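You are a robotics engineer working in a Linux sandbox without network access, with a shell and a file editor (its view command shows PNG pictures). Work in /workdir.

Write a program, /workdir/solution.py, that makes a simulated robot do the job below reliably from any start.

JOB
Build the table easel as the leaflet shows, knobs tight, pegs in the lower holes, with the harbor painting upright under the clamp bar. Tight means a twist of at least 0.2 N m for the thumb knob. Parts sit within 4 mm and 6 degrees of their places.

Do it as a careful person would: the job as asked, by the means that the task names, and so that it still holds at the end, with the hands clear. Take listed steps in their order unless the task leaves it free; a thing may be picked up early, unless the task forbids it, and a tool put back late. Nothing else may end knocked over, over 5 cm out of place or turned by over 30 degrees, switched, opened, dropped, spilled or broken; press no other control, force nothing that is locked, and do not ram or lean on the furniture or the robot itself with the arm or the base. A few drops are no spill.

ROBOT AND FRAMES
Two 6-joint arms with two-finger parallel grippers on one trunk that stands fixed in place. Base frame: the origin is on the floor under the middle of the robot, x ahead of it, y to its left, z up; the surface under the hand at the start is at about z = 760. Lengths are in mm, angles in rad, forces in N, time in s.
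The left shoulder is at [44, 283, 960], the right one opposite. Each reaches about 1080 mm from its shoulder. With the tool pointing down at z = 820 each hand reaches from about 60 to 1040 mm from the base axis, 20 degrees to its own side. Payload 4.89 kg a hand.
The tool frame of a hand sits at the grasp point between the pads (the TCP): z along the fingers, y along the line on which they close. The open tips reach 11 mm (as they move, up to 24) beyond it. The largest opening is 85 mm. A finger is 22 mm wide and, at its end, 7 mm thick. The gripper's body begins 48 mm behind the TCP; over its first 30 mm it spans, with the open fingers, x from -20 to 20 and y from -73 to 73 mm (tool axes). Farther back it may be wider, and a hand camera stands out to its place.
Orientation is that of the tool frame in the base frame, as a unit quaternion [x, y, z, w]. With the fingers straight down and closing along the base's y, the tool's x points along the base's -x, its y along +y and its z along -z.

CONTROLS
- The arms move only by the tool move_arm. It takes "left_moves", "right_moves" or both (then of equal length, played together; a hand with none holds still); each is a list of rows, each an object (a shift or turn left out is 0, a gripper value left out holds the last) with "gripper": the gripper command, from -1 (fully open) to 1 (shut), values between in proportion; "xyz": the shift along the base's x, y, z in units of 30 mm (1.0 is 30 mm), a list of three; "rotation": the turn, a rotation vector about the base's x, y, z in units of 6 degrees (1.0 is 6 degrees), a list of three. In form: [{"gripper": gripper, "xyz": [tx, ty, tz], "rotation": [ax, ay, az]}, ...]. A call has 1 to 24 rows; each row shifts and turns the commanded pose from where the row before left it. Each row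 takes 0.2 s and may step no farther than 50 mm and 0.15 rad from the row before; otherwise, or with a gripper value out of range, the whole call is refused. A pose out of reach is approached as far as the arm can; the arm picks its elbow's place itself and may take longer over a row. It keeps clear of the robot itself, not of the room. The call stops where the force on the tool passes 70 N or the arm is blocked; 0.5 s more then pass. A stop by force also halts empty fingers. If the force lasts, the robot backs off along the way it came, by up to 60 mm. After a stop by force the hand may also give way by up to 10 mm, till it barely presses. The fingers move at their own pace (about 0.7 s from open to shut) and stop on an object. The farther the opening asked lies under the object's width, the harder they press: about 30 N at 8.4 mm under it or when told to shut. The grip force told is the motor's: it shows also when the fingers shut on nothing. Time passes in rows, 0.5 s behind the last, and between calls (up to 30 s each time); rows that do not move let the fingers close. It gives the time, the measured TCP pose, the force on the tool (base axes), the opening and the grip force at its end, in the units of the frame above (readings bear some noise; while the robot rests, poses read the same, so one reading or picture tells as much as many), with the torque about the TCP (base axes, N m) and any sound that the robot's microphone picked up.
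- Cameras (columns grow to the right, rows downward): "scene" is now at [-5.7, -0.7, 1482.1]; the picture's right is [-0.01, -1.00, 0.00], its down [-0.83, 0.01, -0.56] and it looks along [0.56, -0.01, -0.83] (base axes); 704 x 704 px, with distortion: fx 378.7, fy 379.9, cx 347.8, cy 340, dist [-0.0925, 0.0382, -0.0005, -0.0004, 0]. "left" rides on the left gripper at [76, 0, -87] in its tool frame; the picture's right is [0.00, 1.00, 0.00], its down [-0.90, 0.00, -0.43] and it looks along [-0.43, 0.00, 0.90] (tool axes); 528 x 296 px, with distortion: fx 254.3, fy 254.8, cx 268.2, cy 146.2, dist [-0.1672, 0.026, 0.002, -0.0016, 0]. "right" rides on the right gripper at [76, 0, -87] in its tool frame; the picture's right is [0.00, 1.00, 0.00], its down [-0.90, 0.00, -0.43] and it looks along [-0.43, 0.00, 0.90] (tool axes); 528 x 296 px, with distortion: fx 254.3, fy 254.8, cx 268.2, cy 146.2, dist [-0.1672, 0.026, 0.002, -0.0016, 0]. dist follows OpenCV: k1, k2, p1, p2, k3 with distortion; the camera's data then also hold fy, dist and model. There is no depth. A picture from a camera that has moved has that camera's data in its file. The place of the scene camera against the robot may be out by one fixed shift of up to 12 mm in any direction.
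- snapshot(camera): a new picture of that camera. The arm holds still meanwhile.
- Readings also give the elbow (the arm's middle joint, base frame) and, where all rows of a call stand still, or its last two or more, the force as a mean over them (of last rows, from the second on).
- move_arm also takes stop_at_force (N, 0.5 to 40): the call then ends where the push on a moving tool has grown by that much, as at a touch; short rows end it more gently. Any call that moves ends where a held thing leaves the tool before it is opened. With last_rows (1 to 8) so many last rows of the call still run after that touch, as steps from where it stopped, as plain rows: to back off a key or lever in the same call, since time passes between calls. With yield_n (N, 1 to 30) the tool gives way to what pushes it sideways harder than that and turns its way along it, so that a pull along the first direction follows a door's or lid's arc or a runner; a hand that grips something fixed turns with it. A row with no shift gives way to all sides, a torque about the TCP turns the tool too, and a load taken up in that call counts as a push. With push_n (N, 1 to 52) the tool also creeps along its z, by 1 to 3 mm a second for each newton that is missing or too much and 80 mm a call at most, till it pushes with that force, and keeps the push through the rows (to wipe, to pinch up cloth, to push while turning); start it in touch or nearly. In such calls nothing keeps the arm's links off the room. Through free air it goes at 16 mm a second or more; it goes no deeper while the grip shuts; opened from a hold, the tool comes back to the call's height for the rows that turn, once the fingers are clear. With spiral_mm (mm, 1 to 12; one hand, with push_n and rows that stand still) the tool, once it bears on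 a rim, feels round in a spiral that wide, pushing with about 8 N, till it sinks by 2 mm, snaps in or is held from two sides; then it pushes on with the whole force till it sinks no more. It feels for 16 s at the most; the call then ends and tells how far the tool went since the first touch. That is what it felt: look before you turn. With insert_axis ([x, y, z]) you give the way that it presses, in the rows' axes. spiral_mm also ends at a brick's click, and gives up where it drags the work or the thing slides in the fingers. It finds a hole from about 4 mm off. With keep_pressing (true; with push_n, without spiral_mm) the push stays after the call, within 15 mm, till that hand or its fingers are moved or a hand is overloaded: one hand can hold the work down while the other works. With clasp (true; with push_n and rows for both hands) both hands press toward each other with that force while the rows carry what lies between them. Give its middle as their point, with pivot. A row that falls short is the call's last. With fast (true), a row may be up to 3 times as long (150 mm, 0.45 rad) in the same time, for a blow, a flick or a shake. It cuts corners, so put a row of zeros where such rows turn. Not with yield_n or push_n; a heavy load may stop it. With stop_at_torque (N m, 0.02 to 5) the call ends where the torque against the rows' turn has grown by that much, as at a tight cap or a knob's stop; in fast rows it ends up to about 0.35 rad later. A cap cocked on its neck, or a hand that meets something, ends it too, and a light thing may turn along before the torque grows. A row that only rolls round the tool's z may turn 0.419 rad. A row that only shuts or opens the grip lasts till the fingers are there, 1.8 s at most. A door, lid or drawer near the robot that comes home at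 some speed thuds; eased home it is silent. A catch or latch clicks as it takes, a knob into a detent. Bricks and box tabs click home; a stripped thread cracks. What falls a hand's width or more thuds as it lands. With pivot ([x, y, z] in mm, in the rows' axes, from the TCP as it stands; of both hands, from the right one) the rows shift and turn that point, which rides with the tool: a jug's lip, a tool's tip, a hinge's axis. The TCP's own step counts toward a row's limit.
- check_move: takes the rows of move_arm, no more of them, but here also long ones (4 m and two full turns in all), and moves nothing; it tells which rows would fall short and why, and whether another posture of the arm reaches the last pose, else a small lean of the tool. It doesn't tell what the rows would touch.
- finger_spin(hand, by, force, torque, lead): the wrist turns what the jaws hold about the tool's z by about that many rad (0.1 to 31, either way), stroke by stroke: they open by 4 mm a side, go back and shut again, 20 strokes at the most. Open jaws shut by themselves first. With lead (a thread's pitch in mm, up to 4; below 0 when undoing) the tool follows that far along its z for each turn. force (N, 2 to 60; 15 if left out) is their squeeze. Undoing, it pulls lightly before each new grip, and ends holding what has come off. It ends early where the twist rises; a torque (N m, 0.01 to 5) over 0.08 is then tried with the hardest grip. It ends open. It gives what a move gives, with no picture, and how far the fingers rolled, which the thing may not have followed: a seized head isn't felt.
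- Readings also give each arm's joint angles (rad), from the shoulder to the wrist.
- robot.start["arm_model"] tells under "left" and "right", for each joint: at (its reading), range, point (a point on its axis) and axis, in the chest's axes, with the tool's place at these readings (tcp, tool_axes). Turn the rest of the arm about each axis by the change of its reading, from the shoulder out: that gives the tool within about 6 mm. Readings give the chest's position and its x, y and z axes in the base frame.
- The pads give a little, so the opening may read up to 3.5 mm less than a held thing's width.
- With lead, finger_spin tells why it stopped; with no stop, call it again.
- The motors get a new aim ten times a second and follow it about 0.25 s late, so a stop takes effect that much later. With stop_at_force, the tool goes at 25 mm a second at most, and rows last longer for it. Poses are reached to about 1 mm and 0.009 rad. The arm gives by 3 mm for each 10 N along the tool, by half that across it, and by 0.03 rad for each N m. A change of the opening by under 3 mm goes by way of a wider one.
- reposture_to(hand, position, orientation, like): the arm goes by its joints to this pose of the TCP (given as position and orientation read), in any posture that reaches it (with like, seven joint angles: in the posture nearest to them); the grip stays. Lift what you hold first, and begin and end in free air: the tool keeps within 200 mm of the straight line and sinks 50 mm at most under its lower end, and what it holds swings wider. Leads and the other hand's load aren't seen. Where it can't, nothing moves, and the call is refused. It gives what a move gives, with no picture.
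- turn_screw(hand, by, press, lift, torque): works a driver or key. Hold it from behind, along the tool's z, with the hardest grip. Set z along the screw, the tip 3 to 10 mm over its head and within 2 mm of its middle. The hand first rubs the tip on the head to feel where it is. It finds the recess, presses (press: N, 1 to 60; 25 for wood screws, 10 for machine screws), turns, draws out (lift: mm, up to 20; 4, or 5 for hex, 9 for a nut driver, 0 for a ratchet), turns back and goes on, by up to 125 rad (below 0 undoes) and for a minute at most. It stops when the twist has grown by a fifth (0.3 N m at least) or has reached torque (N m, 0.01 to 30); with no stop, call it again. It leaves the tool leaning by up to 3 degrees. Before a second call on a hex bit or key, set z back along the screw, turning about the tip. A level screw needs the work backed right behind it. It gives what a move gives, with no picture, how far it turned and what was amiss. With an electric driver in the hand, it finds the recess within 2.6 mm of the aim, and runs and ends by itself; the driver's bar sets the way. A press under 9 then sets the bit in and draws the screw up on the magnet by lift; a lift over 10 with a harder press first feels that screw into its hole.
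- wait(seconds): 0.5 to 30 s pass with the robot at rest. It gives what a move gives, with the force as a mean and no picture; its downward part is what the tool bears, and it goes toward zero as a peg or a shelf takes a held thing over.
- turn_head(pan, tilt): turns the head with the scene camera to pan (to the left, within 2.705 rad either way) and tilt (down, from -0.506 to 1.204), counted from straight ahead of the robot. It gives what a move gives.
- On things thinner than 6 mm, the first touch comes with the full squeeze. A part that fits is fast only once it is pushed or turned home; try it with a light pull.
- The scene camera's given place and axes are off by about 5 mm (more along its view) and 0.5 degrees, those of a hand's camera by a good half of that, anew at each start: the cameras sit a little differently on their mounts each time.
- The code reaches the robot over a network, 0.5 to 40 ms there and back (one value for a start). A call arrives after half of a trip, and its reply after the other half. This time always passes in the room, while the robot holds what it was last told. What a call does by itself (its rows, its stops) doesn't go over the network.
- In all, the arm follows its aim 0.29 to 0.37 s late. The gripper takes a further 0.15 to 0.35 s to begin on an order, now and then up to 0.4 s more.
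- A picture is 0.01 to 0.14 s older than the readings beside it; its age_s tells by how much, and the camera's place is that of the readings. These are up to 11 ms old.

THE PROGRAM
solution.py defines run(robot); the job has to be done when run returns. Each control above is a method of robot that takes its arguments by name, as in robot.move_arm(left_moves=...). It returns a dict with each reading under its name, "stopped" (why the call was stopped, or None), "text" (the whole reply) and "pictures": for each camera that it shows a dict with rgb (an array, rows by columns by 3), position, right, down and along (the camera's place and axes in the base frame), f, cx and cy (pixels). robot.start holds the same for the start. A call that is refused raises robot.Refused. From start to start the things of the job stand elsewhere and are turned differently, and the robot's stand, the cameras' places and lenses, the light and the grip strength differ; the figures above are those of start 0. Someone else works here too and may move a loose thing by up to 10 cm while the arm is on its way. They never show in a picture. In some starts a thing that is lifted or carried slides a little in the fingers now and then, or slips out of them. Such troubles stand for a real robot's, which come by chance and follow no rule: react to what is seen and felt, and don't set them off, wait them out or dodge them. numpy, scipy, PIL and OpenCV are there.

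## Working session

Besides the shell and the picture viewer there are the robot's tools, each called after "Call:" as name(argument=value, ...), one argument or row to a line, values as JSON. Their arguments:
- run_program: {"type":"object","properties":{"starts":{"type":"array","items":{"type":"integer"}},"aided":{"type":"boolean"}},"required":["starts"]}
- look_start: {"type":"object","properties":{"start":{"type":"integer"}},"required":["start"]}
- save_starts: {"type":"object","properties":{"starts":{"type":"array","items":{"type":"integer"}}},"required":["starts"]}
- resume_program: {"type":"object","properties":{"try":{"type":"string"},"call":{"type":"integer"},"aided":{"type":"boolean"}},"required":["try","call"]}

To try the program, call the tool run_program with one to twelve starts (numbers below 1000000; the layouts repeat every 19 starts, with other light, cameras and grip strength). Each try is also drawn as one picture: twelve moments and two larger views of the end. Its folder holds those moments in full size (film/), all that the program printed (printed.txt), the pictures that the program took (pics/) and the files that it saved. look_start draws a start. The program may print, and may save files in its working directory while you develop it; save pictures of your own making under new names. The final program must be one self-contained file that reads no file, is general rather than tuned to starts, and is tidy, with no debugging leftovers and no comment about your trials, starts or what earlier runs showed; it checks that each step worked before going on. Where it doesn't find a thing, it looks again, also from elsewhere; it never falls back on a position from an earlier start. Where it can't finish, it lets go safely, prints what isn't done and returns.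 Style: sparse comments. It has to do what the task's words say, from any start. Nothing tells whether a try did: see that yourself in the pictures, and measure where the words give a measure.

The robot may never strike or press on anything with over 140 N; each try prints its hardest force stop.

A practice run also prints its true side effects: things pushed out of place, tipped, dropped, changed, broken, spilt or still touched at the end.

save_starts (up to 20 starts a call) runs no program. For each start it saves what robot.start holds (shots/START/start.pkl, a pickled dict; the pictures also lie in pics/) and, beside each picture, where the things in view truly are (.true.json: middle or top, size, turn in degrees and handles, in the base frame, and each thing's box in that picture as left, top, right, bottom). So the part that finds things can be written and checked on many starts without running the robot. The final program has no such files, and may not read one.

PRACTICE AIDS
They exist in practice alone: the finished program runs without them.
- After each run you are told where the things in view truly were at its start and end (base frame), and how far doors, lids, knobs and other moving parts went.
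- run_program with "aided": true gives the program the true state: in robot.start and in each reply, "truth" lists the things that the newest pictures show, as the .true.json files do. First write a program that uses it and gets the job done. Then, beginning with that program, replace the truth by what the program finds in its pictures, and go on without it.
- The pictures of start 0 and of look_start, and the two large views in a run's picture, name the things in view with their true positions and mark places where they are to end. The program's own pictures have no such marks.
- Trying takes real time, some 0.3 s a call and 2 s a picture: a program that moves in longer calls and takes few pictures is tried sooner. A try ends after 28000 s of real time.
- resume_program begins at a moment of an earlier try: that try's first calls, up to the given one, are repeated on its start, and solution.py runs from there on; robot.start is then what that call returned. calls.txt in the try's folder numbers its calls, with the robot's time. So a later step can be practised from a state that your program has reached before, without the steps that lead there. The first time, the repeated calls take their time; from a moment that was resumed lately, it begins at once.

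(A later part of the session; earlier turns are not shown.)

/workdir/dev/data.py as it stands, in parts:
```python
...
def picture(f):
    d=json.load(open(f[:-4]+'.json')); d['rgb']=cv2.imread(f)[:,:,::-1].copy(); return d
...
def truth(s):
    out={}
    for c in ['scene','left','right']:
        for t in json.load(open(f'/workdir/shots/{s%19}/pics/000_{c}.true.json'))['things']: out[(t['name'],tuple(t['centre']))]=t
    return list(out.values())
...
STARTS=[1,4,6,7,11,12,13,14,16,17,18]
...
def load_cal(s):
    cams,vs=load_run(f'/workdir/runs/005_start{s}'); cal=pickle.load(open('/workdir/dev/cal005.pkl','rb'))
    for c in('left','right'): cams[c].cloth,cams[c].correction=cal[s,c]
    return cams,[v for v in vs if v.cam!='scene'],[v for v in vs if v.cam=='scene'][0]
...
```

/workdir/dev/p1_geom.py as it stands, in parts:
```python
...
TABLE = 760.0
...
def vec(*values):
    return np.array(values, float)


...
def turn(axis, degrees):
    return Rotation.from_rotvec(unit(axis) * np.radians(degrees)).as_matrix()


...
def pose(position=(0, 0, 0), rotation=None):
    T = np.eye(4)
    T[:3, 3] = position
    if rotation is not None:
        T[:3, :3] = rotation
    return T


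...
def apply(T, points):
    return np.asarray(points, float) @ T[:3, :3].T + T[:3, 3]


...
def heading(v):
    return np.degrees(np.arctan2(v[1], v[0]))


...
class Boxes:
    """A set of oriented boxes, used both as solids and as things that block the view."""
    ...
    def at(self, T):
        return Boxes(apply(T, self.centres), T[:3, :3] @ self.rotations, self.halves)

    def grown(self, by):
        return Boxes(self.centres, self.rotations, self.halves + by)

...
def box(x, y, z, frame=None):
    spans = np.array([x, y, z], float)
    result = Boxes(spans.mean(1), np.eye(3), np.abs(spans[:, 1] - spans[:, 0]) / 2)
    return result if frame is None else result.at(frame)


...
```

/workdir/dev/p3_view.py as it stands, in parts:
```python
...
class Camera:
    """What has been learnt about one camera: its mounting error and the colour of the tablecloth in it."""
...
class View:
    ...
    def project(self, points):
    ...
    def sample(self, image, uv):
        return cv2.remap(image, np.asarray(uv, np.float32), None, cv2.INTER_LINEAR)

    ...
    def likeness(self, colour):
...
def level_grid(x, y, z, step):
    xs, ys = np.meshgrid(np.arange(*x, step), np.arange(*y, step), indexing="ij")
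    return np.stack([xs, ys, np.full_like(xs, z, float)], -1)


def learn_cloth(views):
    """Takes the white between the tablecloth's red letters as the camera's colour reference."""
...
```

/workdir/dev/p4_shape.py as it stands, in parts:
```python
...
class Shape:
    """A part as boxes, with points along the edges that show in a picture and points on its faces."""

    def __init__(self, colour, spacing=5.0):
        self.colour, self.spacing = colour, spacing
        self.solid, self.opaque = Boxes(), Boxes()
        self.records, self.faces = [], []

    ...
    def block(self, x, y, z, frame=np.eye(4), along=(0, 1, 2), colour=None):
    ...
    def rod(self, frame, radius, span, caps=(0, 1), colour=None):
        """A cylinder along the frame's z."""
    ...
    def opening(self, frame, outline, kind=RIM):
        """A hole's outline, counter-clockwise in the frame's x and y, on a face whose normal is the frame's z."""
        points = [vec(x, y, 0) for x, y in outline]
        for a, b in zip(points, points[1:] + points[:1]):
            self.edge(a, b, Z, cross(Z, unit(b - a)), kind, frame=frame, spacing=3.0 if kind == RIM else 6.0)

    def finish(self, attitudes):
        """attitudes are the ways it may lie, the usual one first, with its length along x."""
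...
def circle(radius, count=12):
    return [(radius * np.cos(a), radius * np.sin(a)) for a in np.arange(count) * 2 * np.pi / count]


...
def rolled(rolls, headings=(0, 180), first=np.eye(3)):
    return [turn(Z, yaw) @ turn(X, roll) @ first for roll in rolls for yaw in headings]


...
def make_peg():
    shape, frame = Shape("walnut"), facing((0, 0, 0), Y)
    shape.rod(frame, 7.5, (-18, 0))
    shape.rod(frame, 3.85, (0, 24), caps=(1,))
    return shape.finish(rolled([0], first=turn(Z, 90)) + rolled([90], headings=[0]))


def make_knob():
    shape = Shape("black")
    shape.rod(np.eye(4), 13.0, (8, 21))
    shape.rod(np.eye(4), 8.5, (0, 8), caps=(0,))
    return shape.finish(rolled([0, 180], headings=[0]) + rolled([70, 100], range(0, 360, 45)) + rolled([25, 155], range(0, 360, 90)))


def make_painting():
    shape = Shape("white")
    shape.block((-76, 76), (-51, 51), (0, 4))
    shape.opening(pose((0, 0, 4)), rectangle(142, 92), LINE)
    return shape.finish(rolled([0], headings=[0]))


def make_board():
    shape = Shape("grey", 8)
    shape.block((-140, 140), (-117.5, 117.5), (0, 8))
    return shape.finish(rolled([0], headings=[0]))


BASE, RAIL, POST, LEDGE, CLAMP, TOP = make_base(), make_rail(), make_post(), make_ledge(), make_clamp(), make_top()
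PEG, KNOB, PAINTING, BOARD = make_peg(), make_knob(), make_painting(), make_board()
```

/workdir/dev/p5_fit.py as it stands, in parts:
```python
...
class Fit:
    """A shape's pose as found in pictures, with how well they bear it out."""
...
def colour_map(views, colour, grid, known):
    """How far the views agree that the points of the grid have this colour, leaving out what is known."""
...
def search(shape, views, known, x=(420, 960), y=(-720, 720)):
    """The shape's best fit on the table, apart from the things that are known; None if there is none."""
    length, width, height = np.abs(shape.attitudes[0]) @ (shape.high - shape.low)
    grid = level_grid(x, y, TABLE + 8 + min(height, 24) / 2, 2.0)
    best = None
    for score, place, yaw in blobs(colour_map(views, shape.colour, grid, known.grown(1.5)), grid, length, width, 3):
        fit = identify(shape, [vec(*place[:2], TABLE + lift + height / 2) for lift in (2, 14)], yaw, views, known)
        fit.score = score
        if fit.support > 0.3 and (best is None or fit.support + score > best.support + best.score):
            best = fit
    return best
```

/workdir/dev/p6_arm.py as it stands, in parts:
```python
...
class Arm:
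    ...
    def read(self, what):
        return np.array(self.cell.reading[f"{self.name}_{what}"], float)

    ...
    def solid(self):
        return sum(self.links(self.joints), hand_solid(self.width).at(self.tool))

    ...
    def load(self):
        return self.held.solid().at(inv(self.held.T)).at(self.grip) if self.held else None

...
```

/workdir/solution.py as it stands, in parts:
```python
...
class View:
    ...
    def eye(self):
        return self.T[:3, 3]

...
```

View /workdir/pics/m.png

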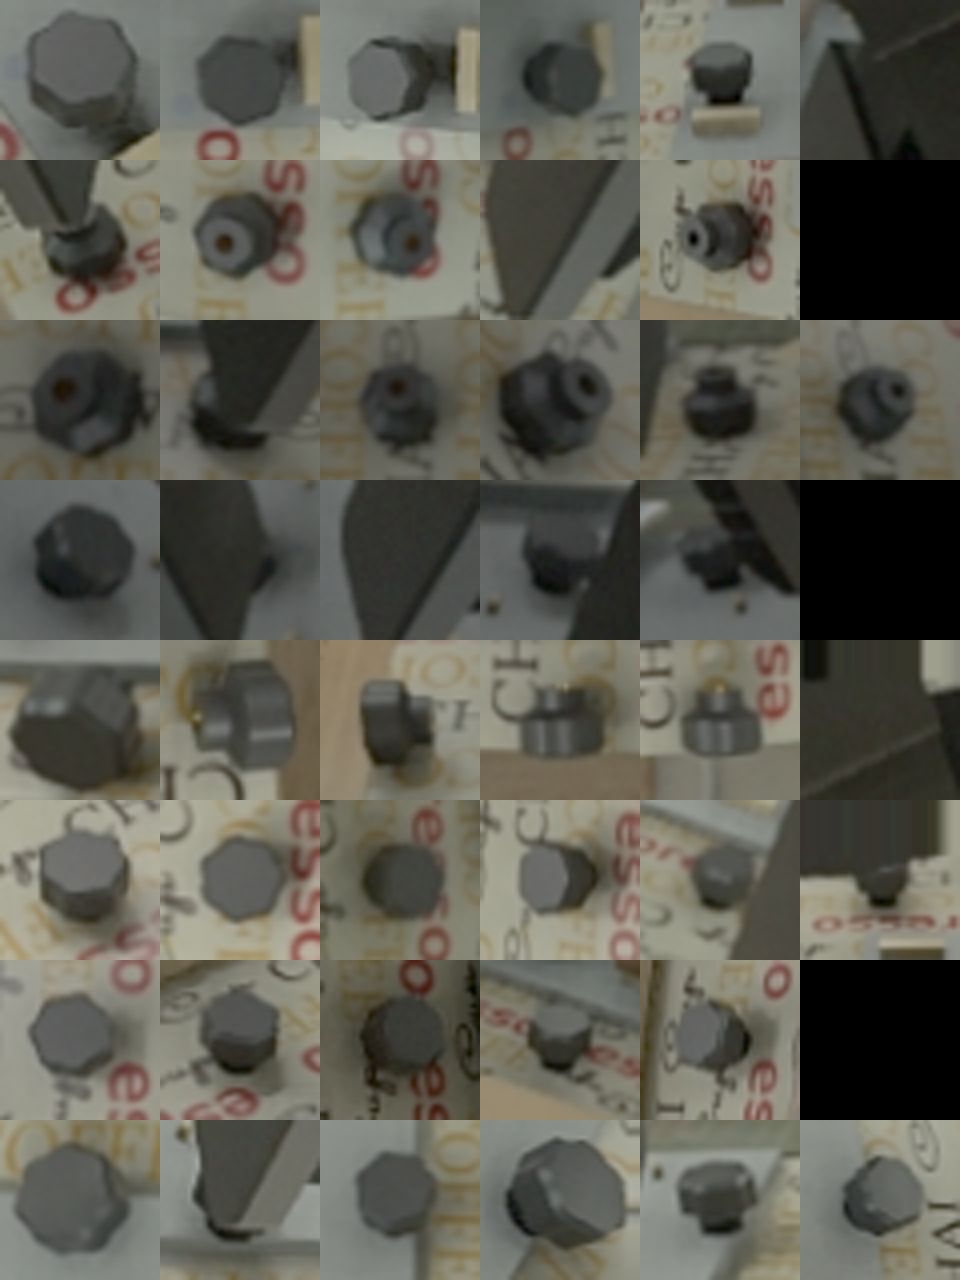

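```bash
cd /workdir/dev; python - <<'E'
s=open('p4_shape.py').read()
a=s.index('def make_knob'); b=s.index('def make_painting')
s=s[:a]+'''def make_knob():
    shape = Shape("black")
    shape.rod(np.eye(4), 13.0, (9.5, 21))
    shape.rod(np.eye(4), 6.8, (0, 6.5), caps=(0,))
    shape.opaque += box((-7, 7), (-7, 7), (7, 10))
    shape.opening(pose(rotation=turn(X, 180)), circle(2.9))
    return shape.finish(rolled([0, 180], [0]) + rolled([85], range(0, 360, 45)) + rolled([25, 155], range(0, 360, 90)))


'''+s[b:]
s=s.replace('''BASE, RAIL, POST''','''def make_leaflet():
    shape = Shape("white", 10)
    shape.block((-210, 210), (0, 1), (0, 297), pose(rotation=turn(X, -27)))
    shape.solid += box((-210, 210), (135, 195), (0, 265))
    return shape.finish([np.eye(3)])


BASE, RAIL, POST''')
s=s.replace("PEG, KNOB, PAINTING, BOARD = make_peg(), make_knob(), make_painting(), make_board()","PEG, KNOB, PAINTING, BOARD, LEAFLET = make_peg(), make_knob(), make_painting(), make_board(), make_leaflet()")
s=s.replace('''    def __init__(self, colour, spacing=5.0):
        self.colour, self.spacing = colour, spacing
''','''    def __init__(self, colour, spacing=5.0, filling=None):
        self.colour, self.spacing, self.filling = colour, spacing, filling or colour
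''')
s=s.replace('shape = Shape("white")\n    shape.block((-76','shape = Shape("white", filling="paint")\n    shape.block((-76')
open('p4_shape.py','w').write(s)
s=open('p5_fit.py').read()
s=s.replace("colour_map(views, shape.colour, grid, known.grown(1.5)), grid, length, width, 3)","colour_map(views, shape.filling, grid, known.grown(1.5)), grid, length, width, 3)")
s=s.replace("fit.support + score > best.support + best.score","fit.merit * score > best.merit * best.score")
s+='''

def find_leaflet(view):
    """The standing sheet, by its outline in the scene picture."""
    slope = turn(X, -27)
    across, up = np.linspace(-195, 195, 16), np.linspace(15, 282, 10)
    outline = [(u, v, 0, out) for u in across for v, out in ((0, -1), (297, 1))]
    outline += [(u, v, out, 0) for v in up for u, out in ((-210, -1), (210, 1))]
    inner, outer = (np.array([slope @ vec(u + k * du, 0, v + k * dv) for u, v, du, dv in outline]) for k in (-6, 6))
    places = level_grid((600, 1150), (-400, 400), TABLE, 5.0).reshape(-1, 1, 3)
    light, best = np.log(cv2.GaussianBlur(view.rgb[..., 1], (0, 0), 1.0) + 4), (0.0, None)
    for yaw in range(-105, -74, 3):
        a, b = (view.project(places + points @ turn(Z, yaw).T) for points in (inner, outer))
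        step = np.clip(view.sample(light, a) - view.sample(light, b), -0.3, 0.3)
        scores = (np.maximum(step, -0.5 * step) * view.sample(view.likeness("white"), a)).mean(1)
        if scores.max() > best[0]:
            best = scores.max(), pose(places[scores.argmax(), 0], turn(Z, yaw))
    view.debug = best[0]
    return best[1] if best[0] > 0.08 else None
'''
open('p5_fit.py','w').write(s)
E
cd /workdir; cat > dev/t_leaf.py <<'E'
import sys; sys.path.insert(0,'/workdir/dev')
from data import *
for s in STARTS+[-k for k in (2,3,5,8,9,10,15)]:
    if s>0: cams,vs,sc=load_cal(s)
    else: sc=View(picture(f'shots/{-s}/pics/000_scene.png'),Camera(),Boxes())
    t=time.time(); learn_cloth([sc]); T=find_leaflet(sc); p=[x for x in truth(abs(s)) if x['name']=='harbor painting'][0]['centre']
    ref=vec(p[0]+90,p[1]+250,760)
    print(s,sc.camera.cloth,round(sc.debug,2),None if T is None else (T[:3,3]-ref,heading(T[:3,0])),round(time.time()-t,1),end=' ')
    if s>0 and T is not None:
        f=Fit(LEAFLET,T,vs+[sc],Boxes(),(15,15,1,1,.5,3),(14,8,4)); print(f.T[:3,3]-ref,heading(f.T[:3,0]).round(1),round(f.support,2),end='')
    print()
E
export OMP_NUM_THREADS=1 OPENBLAS_NUM_THREADS=1; python dev/t_leaf.py
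cat > dev/t_find2.py <<'E'
import sys; sys.path.insert(0,'/workdir/dev')
from data import *
SH={'easel base':BASE,'socket rail':RAIL,'easel ledge':LEDGE,'easel post':POST,'top rail':TOP,'clamp bar':CLAMP,'stop peg':PEG}
L=[('harbor painting',PAINTING),('thumb knob',KNOB),('thumb knob',KNOB),('board',BOARD),('board',BOARD)]
for s in list(map(int,sys.argv[1:])) or STARTS:
    cams,vs,sc=load_cal(s); tr=truth(s); known=Boxes()
    for n,T in pickle.load(open(f'/workdir/dev/found{s}.pkl','rb')):
        if n in SH: known+=SH[n].solid.at(T)
    for n,sh in L:
        t=time.time(); f=search(sh,vs,known)
        if f is None: print(s,n,'NONE'); continue
        known+=sh.solid.at(f.T); m=apply(f.T,sh.middle)
        c=min([x for x in tr if n in x['name']],key=lambda x:np.linalg.norm(np.array(x['centre'])-m))
        up=f.T[2,:3]@(sh.attitudes[0].T@Z); a=f.T[:3,:3]@sh.attitudes[0].T@X
        riv=[round(r.merit) for r in f.rivals if r.T[:3,2]@f.T[:3,2]<.8][:1]
        print(s,n[-6:].ljust(6),(m-c['centre']).round(1),'yaw %.0f/%.0f tilt %.0f/%d'%(heading(a),c['yaw'],np.degrees(np.arccos(up)),c['tilt']),'sc %.2f sup %.2f mer %d'%(f.score,f.support,f.merit),riv)
E
python dev/t_find2.py 1 4 6 7 11 12 > /tmp/a & python dev/t_find2.py 13 14 16 17 18 >/tmp/b; wait; cat /tmp/a /tmp/b
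```

```text
1 [-0.02 -0.09] 0.26 (array([14., 10.,  0.]), np.float64(-89.99999999999999)) 4.7 [-2.02  7.5   8.36] -90.4 0.77
4 [-0.05 -0.1 ] 0.23 (array([24., -5.,  0.]), np.float64(-89.99999999999999)) 4.5 [-0.68 -7.03  6.11] -90.0 0.67
6 [-0.03 -0.12] 0.25 (array([ 9., 10.,  0.]), np.float64(-89.99999999999999)) 4.6 [1.06 1.78 5.95] -90.3 0.69
7 [-0.02 -0.1 ] 0.24 (array([14.,  5.,  0.]), np.float64(-89.99999999999999)) 4.6 [-0.54  1.38  7.26] -90.4 0.79
11 [-0.01 -0.11] 0.24 (array([24.,  0.,  0.]), np.float64(-89.99999999999999)) 3.8 [-0.49  0.34  7.05] -90.2 0.72
12 [-0.01 -0.1 ] 0.22 (array([34.,  5.,  0.]), np.float64(-89.99999999999999)) 3.8 [2.02 5.62 4.92] -91.0 0.58
13 [-0.01 -0.11] 0.23 (array([24.,  0.,  0.]), np.float64(-89.99999999999999)) 4.5 [-0.41 -0.06  6.97] -90.1 0.71
14 [ 0.   -0.14] 0.26 (array([ 24., -10.,   0.]), np.float64(-89.99999999999999)) 4.1 [ 3.66 -9.61  5.79] -92.1 0.62
16 [-0.01 -0.16] 0.26 (array([ 4., -5.,  0.]), np.float64(-89.99999999999999)) 4.3 [-1.86 -7.06  5.34] -89.8 0.68
17 [-0.02 -0.07] 0.28 (array([-1., -5.,  0.]), np.float64(-89.99999999999999)) 4.3 [-1.01 -1.85  6.7 ] -90.3 0.64
18 [-0.08 -0.04] 0.24 (array([19.,  0.,  0.]), np.float64(-89.99999999999999)) 3.8 [-0.51 -0.86  6.73] -90.2 0.74
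-2 [ 0.   -0.17] 0.2 (array([  9., -10.,   0.]), np.float64(-87.0)) 4.0 
-3 [ 0.01 -0.09] 0.15 (array([ 29., -15.,   0.]), np.float64(-87.0)) 4.9 
-5 [ 0.   -0.17] 0.22 (array([23.,  5.,  0.]), np.float64(-89.99999999999999)) 4.5 
-8 [ 0.04 -0.19] 0.2 (array([24.,  5.,  0.]), np.float64(-87.0)) 4.5 
-9 [ 0.   -0.17] 0.21 (array([14.,  0.,  0.]), np.float64(-89.99999999999999)) 4.5 
-10 [ 0.   -0.17] 0.21 (array([14.,  0.,  0.]), np.float64(-89.99999999999999)) 4.2 
-15 [ 0.   -0.17] 0.16 (array([ 84., -10.,   0.]), np.float64(-92.99999999999999)) 4.6 
1 inting [ 0.2 -0.6  0.1] yaw 90/-90 tilt 2/0 sc 0.37 sup 0.65 mer 889 []
1 b knob [-0.9 -0.8 -1.2] yaw 97/6 tilt 6/0 sc 0.89 sup 0.78 mer 157 [147]
1 b knob [-0.3 -0.  -1.6] yaw 5/-152 tilt 5/0 sc 0.79 sup 0.65 mer 172 []
1 board  [ 0.6 -0.7 -4.1] yaw 90/-90 tilt 2/0 sc 0.39 sup 0.59 mer 714 []
1 board  [-0.2  0.2 -6. ] yaw 90/-90 tilt 3/0 sc 0.38 sup 0.51 mer 514 []
4 inting [-0.6  0.6 -0.2] yaw 90/-90 tilt 2/0 sc 0.37 sup 0.63 mer 793 []
4 b knob [-1.1  0.6 -1.2] yaw -1/141 tilt 1/0 sc 0.78 sup 0.69 mer 172 []
4 b knob [-1.6  0.5 -1.7] yaw -8/144 tilt 2/0 sc 0.81 sup 0.68 mer 141 []
4 board  [-0.8  1.8 -6.2] yaw 90/-90 tilt 2/0 sc 0.40 sup 0.63 mer 786 []
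4 board  [ 0.5  0.6 -5.4] yaw 90/-90 tilt 1/0 sc 0.38 sup 0.60 mer 655 []
6 inting [1.1 0.8 1. ] yaw 90/-90 tilt 2/0 sc 0.37 sup 0.66 mer 1203 []
6 b knob [ 0.4  0.5 -0.9] yaw 5/-175 tilt 9/0 sc 0.72 sup 0.66 mer 115 []
6 b knob [1.3 1.2 1.9] yaw 1/-84 tilt 179/180 sc 0.56 sup 0.61 mer 109 [87]
6 board  [ 1.5  2.1 -5.5] yaw 90/-90 tilt 2/0 sc 0.47 sup 0.62 mer 743 []
6 board  [ 2.6 -0.1 -3.6] yaw 92/-88 tilt 2/0 sc 0.31 sup 0.49 mer 516 []
7 inting [0.4 0.7 0.5] yaw 90/-90 tilt 2/0 sc 0.36 sup 0.65 mer 926 []
7 b knob [-0.1  1.2 -1. ] yaw 90/83 tilt 1/0 sc 0.78 sup 0.77 mer 191 [171]
7 b knob [-0.7  1.9 -0.1] yaw 85/-53 tilt 14/0 sc 0.62 sup 0.51 mer 79 [73]
7 board  [ 0.6  2.2 -6.5] yaw 90/-90 tilt 2/0 sc 0.41 sup 0.62 mer 776 []
7 board  [ 0.9 -0.2 -5.7] yaw 85/-95 tilt 0/0 sc 0.36 sup 0.53 mer 417 []
11 inting [-0.2 -0.   0.1] yaw 90/-90 tilt 2/0 sc 0.34 sup 0.64 mer 1254 []
11 b knob [-0.9 -0.  -1. ] yaw -174/47 tilt 3/0 sc 0.86 sup 0.75 mer 171 []
11 b knob [-1.  -0.1 -0.5] yaw 130/-81 tilt 5/0 sc 0.72 sup 0.74 mer 173 []
11 board  [ 0.5  0.8 -5.9] yaw 90/-90 tilt 3/0 sc 0.53 sup 0.56 mer 607 []
11 board  [ 1.1  1.4 -2.9] yaw 88/-92 tilt 2/0 sc 0.29 sup 0.56 mer 768 []
12 inting [ 0.6 -0.4  0.5] yaw 90/-90 tilt 2/0 sc 0.38 sup 0.66 mer 1064 []
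12 b knob [-0.9 -0.5 -0.3] yaw 96/-88 tilt 8/0 sc 0.87 sup 0.76 mer 203 []
12 b knob [-0.6 -0.4 -0.6] yaw -7/-163 tilt 7/0 sc 0.74 sup 0.61 mer 106 [102]
12 board  [ 0.3  0.1 -6.5] yaw 90/-90 tilt 0/0 sc 0.46 sup 0.65 mer 914 []
12 board  [ 0.1  0.7 -2.7] yaw 88/-92 tilt 2/0 sc 0.29 sup 0.53 mer 592 []
13 inting [0.3 0.6 0.1] yaw 90/-90 tilt 2/0 sc 0.33 sup 0.65 mer 1034 []
13 b knob [-0.6  0.1  1.1] yaw -89/-175 tilt 179/180 sc 0.71 sup 0.68 mer 212 [164]
13 b knob [-1.4  0.6 -0.3] yaw 86/-136 tilt 3/0 sc 0.70 sup 0.69 mer 75 [70]
13 board  [-0.1  1.5 -5.6] yaw 90/-90 tilt 3/0 sc 0.37 sup 0.57 mer 598 []
13 board  [ 1.3  0.6 -5.1] yaw 90/-90 tilt 0/0 sc 0.36 sup 0.49 mer 381 []
14 inting [0.6 0.5 0.2] yaw 90/-90 tilt 2/0 sc 0.33 sup 0.65 mer 969 []
14 b knob [-0.9  0.4 -0.6] yaw 86/-172 tilt 6/0 sc 0.81 sup 0.82 mer 142 [126]
14 b knob [ 0.   0.4 -1. ] yaw 141/154 tilt 3/0 sc 0.70 sup 0.69 mer 140 []
14 board  [ 0.5  1.9 -6.1] yaw 90/-90 tilt 2/0 sc 0.54 sup 0.65 mer 726 []
14 board  [ 2.   1.4 -3.1] yaw 94/-86 tilt 2/0 sc 0.42 sup 0.59 mer 766 []
16 inting [ 1.  -0.3 -0.4] yaw 90/-90 tilt 2/0 sc 0.39 sup 0.67 mer 917 []
16 b knob [ 2.4 -2.2 -0.4] yaw -101/27 tilt 25/0 sc 0.72 sup 0.54 mer 92 [90]
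16 b knob [ 0.6 -0.7  0.8] yaw -87/-87 tilt 88/90 sc 0.64 sup 0.55 mer 100 [76]
16 board  [ 0.9  0.2 -6. ] yaw 90/-90 tilt 2/0 sc 0.49 sup 0.61 mer 769 []
16 board  [-0.1 -0.9 -6.3] yaw 90/-90 tilt 1/0 sc 0.37 sup 0.55 mer 430 []
17 inting [-0.  -0.2 -0.6] yaw 90/-90 tilt 1/0 sc 0.35 sup 0.64 mer 834 []
17 b knob [-0.6  0.7 -1.3] yaw 4/159 tilt 9/0 sc 0.64 sup 0.63 mer 155 []
17 b knob [-0.2 -0.8 -0.7] yaw 3/-129 tilt 7/0 sc 0.79 sup 0.58 mer 125 [119]
17 board  [-0.2  0.8 -6.8] yaw 90/-90 tilt 2/0 sc 0.55 sup 0.57 mer 608 []
17 board  [ 1.4  0.8 -3.5] yaw 93/-87 tilt 2/0 sc 0.40 sup 0.48 mer 456 []
18 inting [-0.4 -0.9  0. ] yaw 90/-90 tilt 2/0 sc 0.41 sup 0.68 mer 1545 []
18 b knob [-1.3 -1.  -0.6] yaw 99/152 tilt 3/0 sc 0.88 sup 0.71 mer 188 []
18 b knob [-0.7 -1.  -1.1] yaw -82/167 tilt 2/0 sc 0.64 sup 0.70 mer 205 []
18 board  [-0.6 -0.7 -6.7] yaw 90/-90 tilt 1/0 sc 0.42 sup 0.60 mer 742 []
18 board  [ 0.7  0.6 -2.7] yaw 90/-90 tilt 1/0 sc 0.35 sup 0.48 mer 392 []
```

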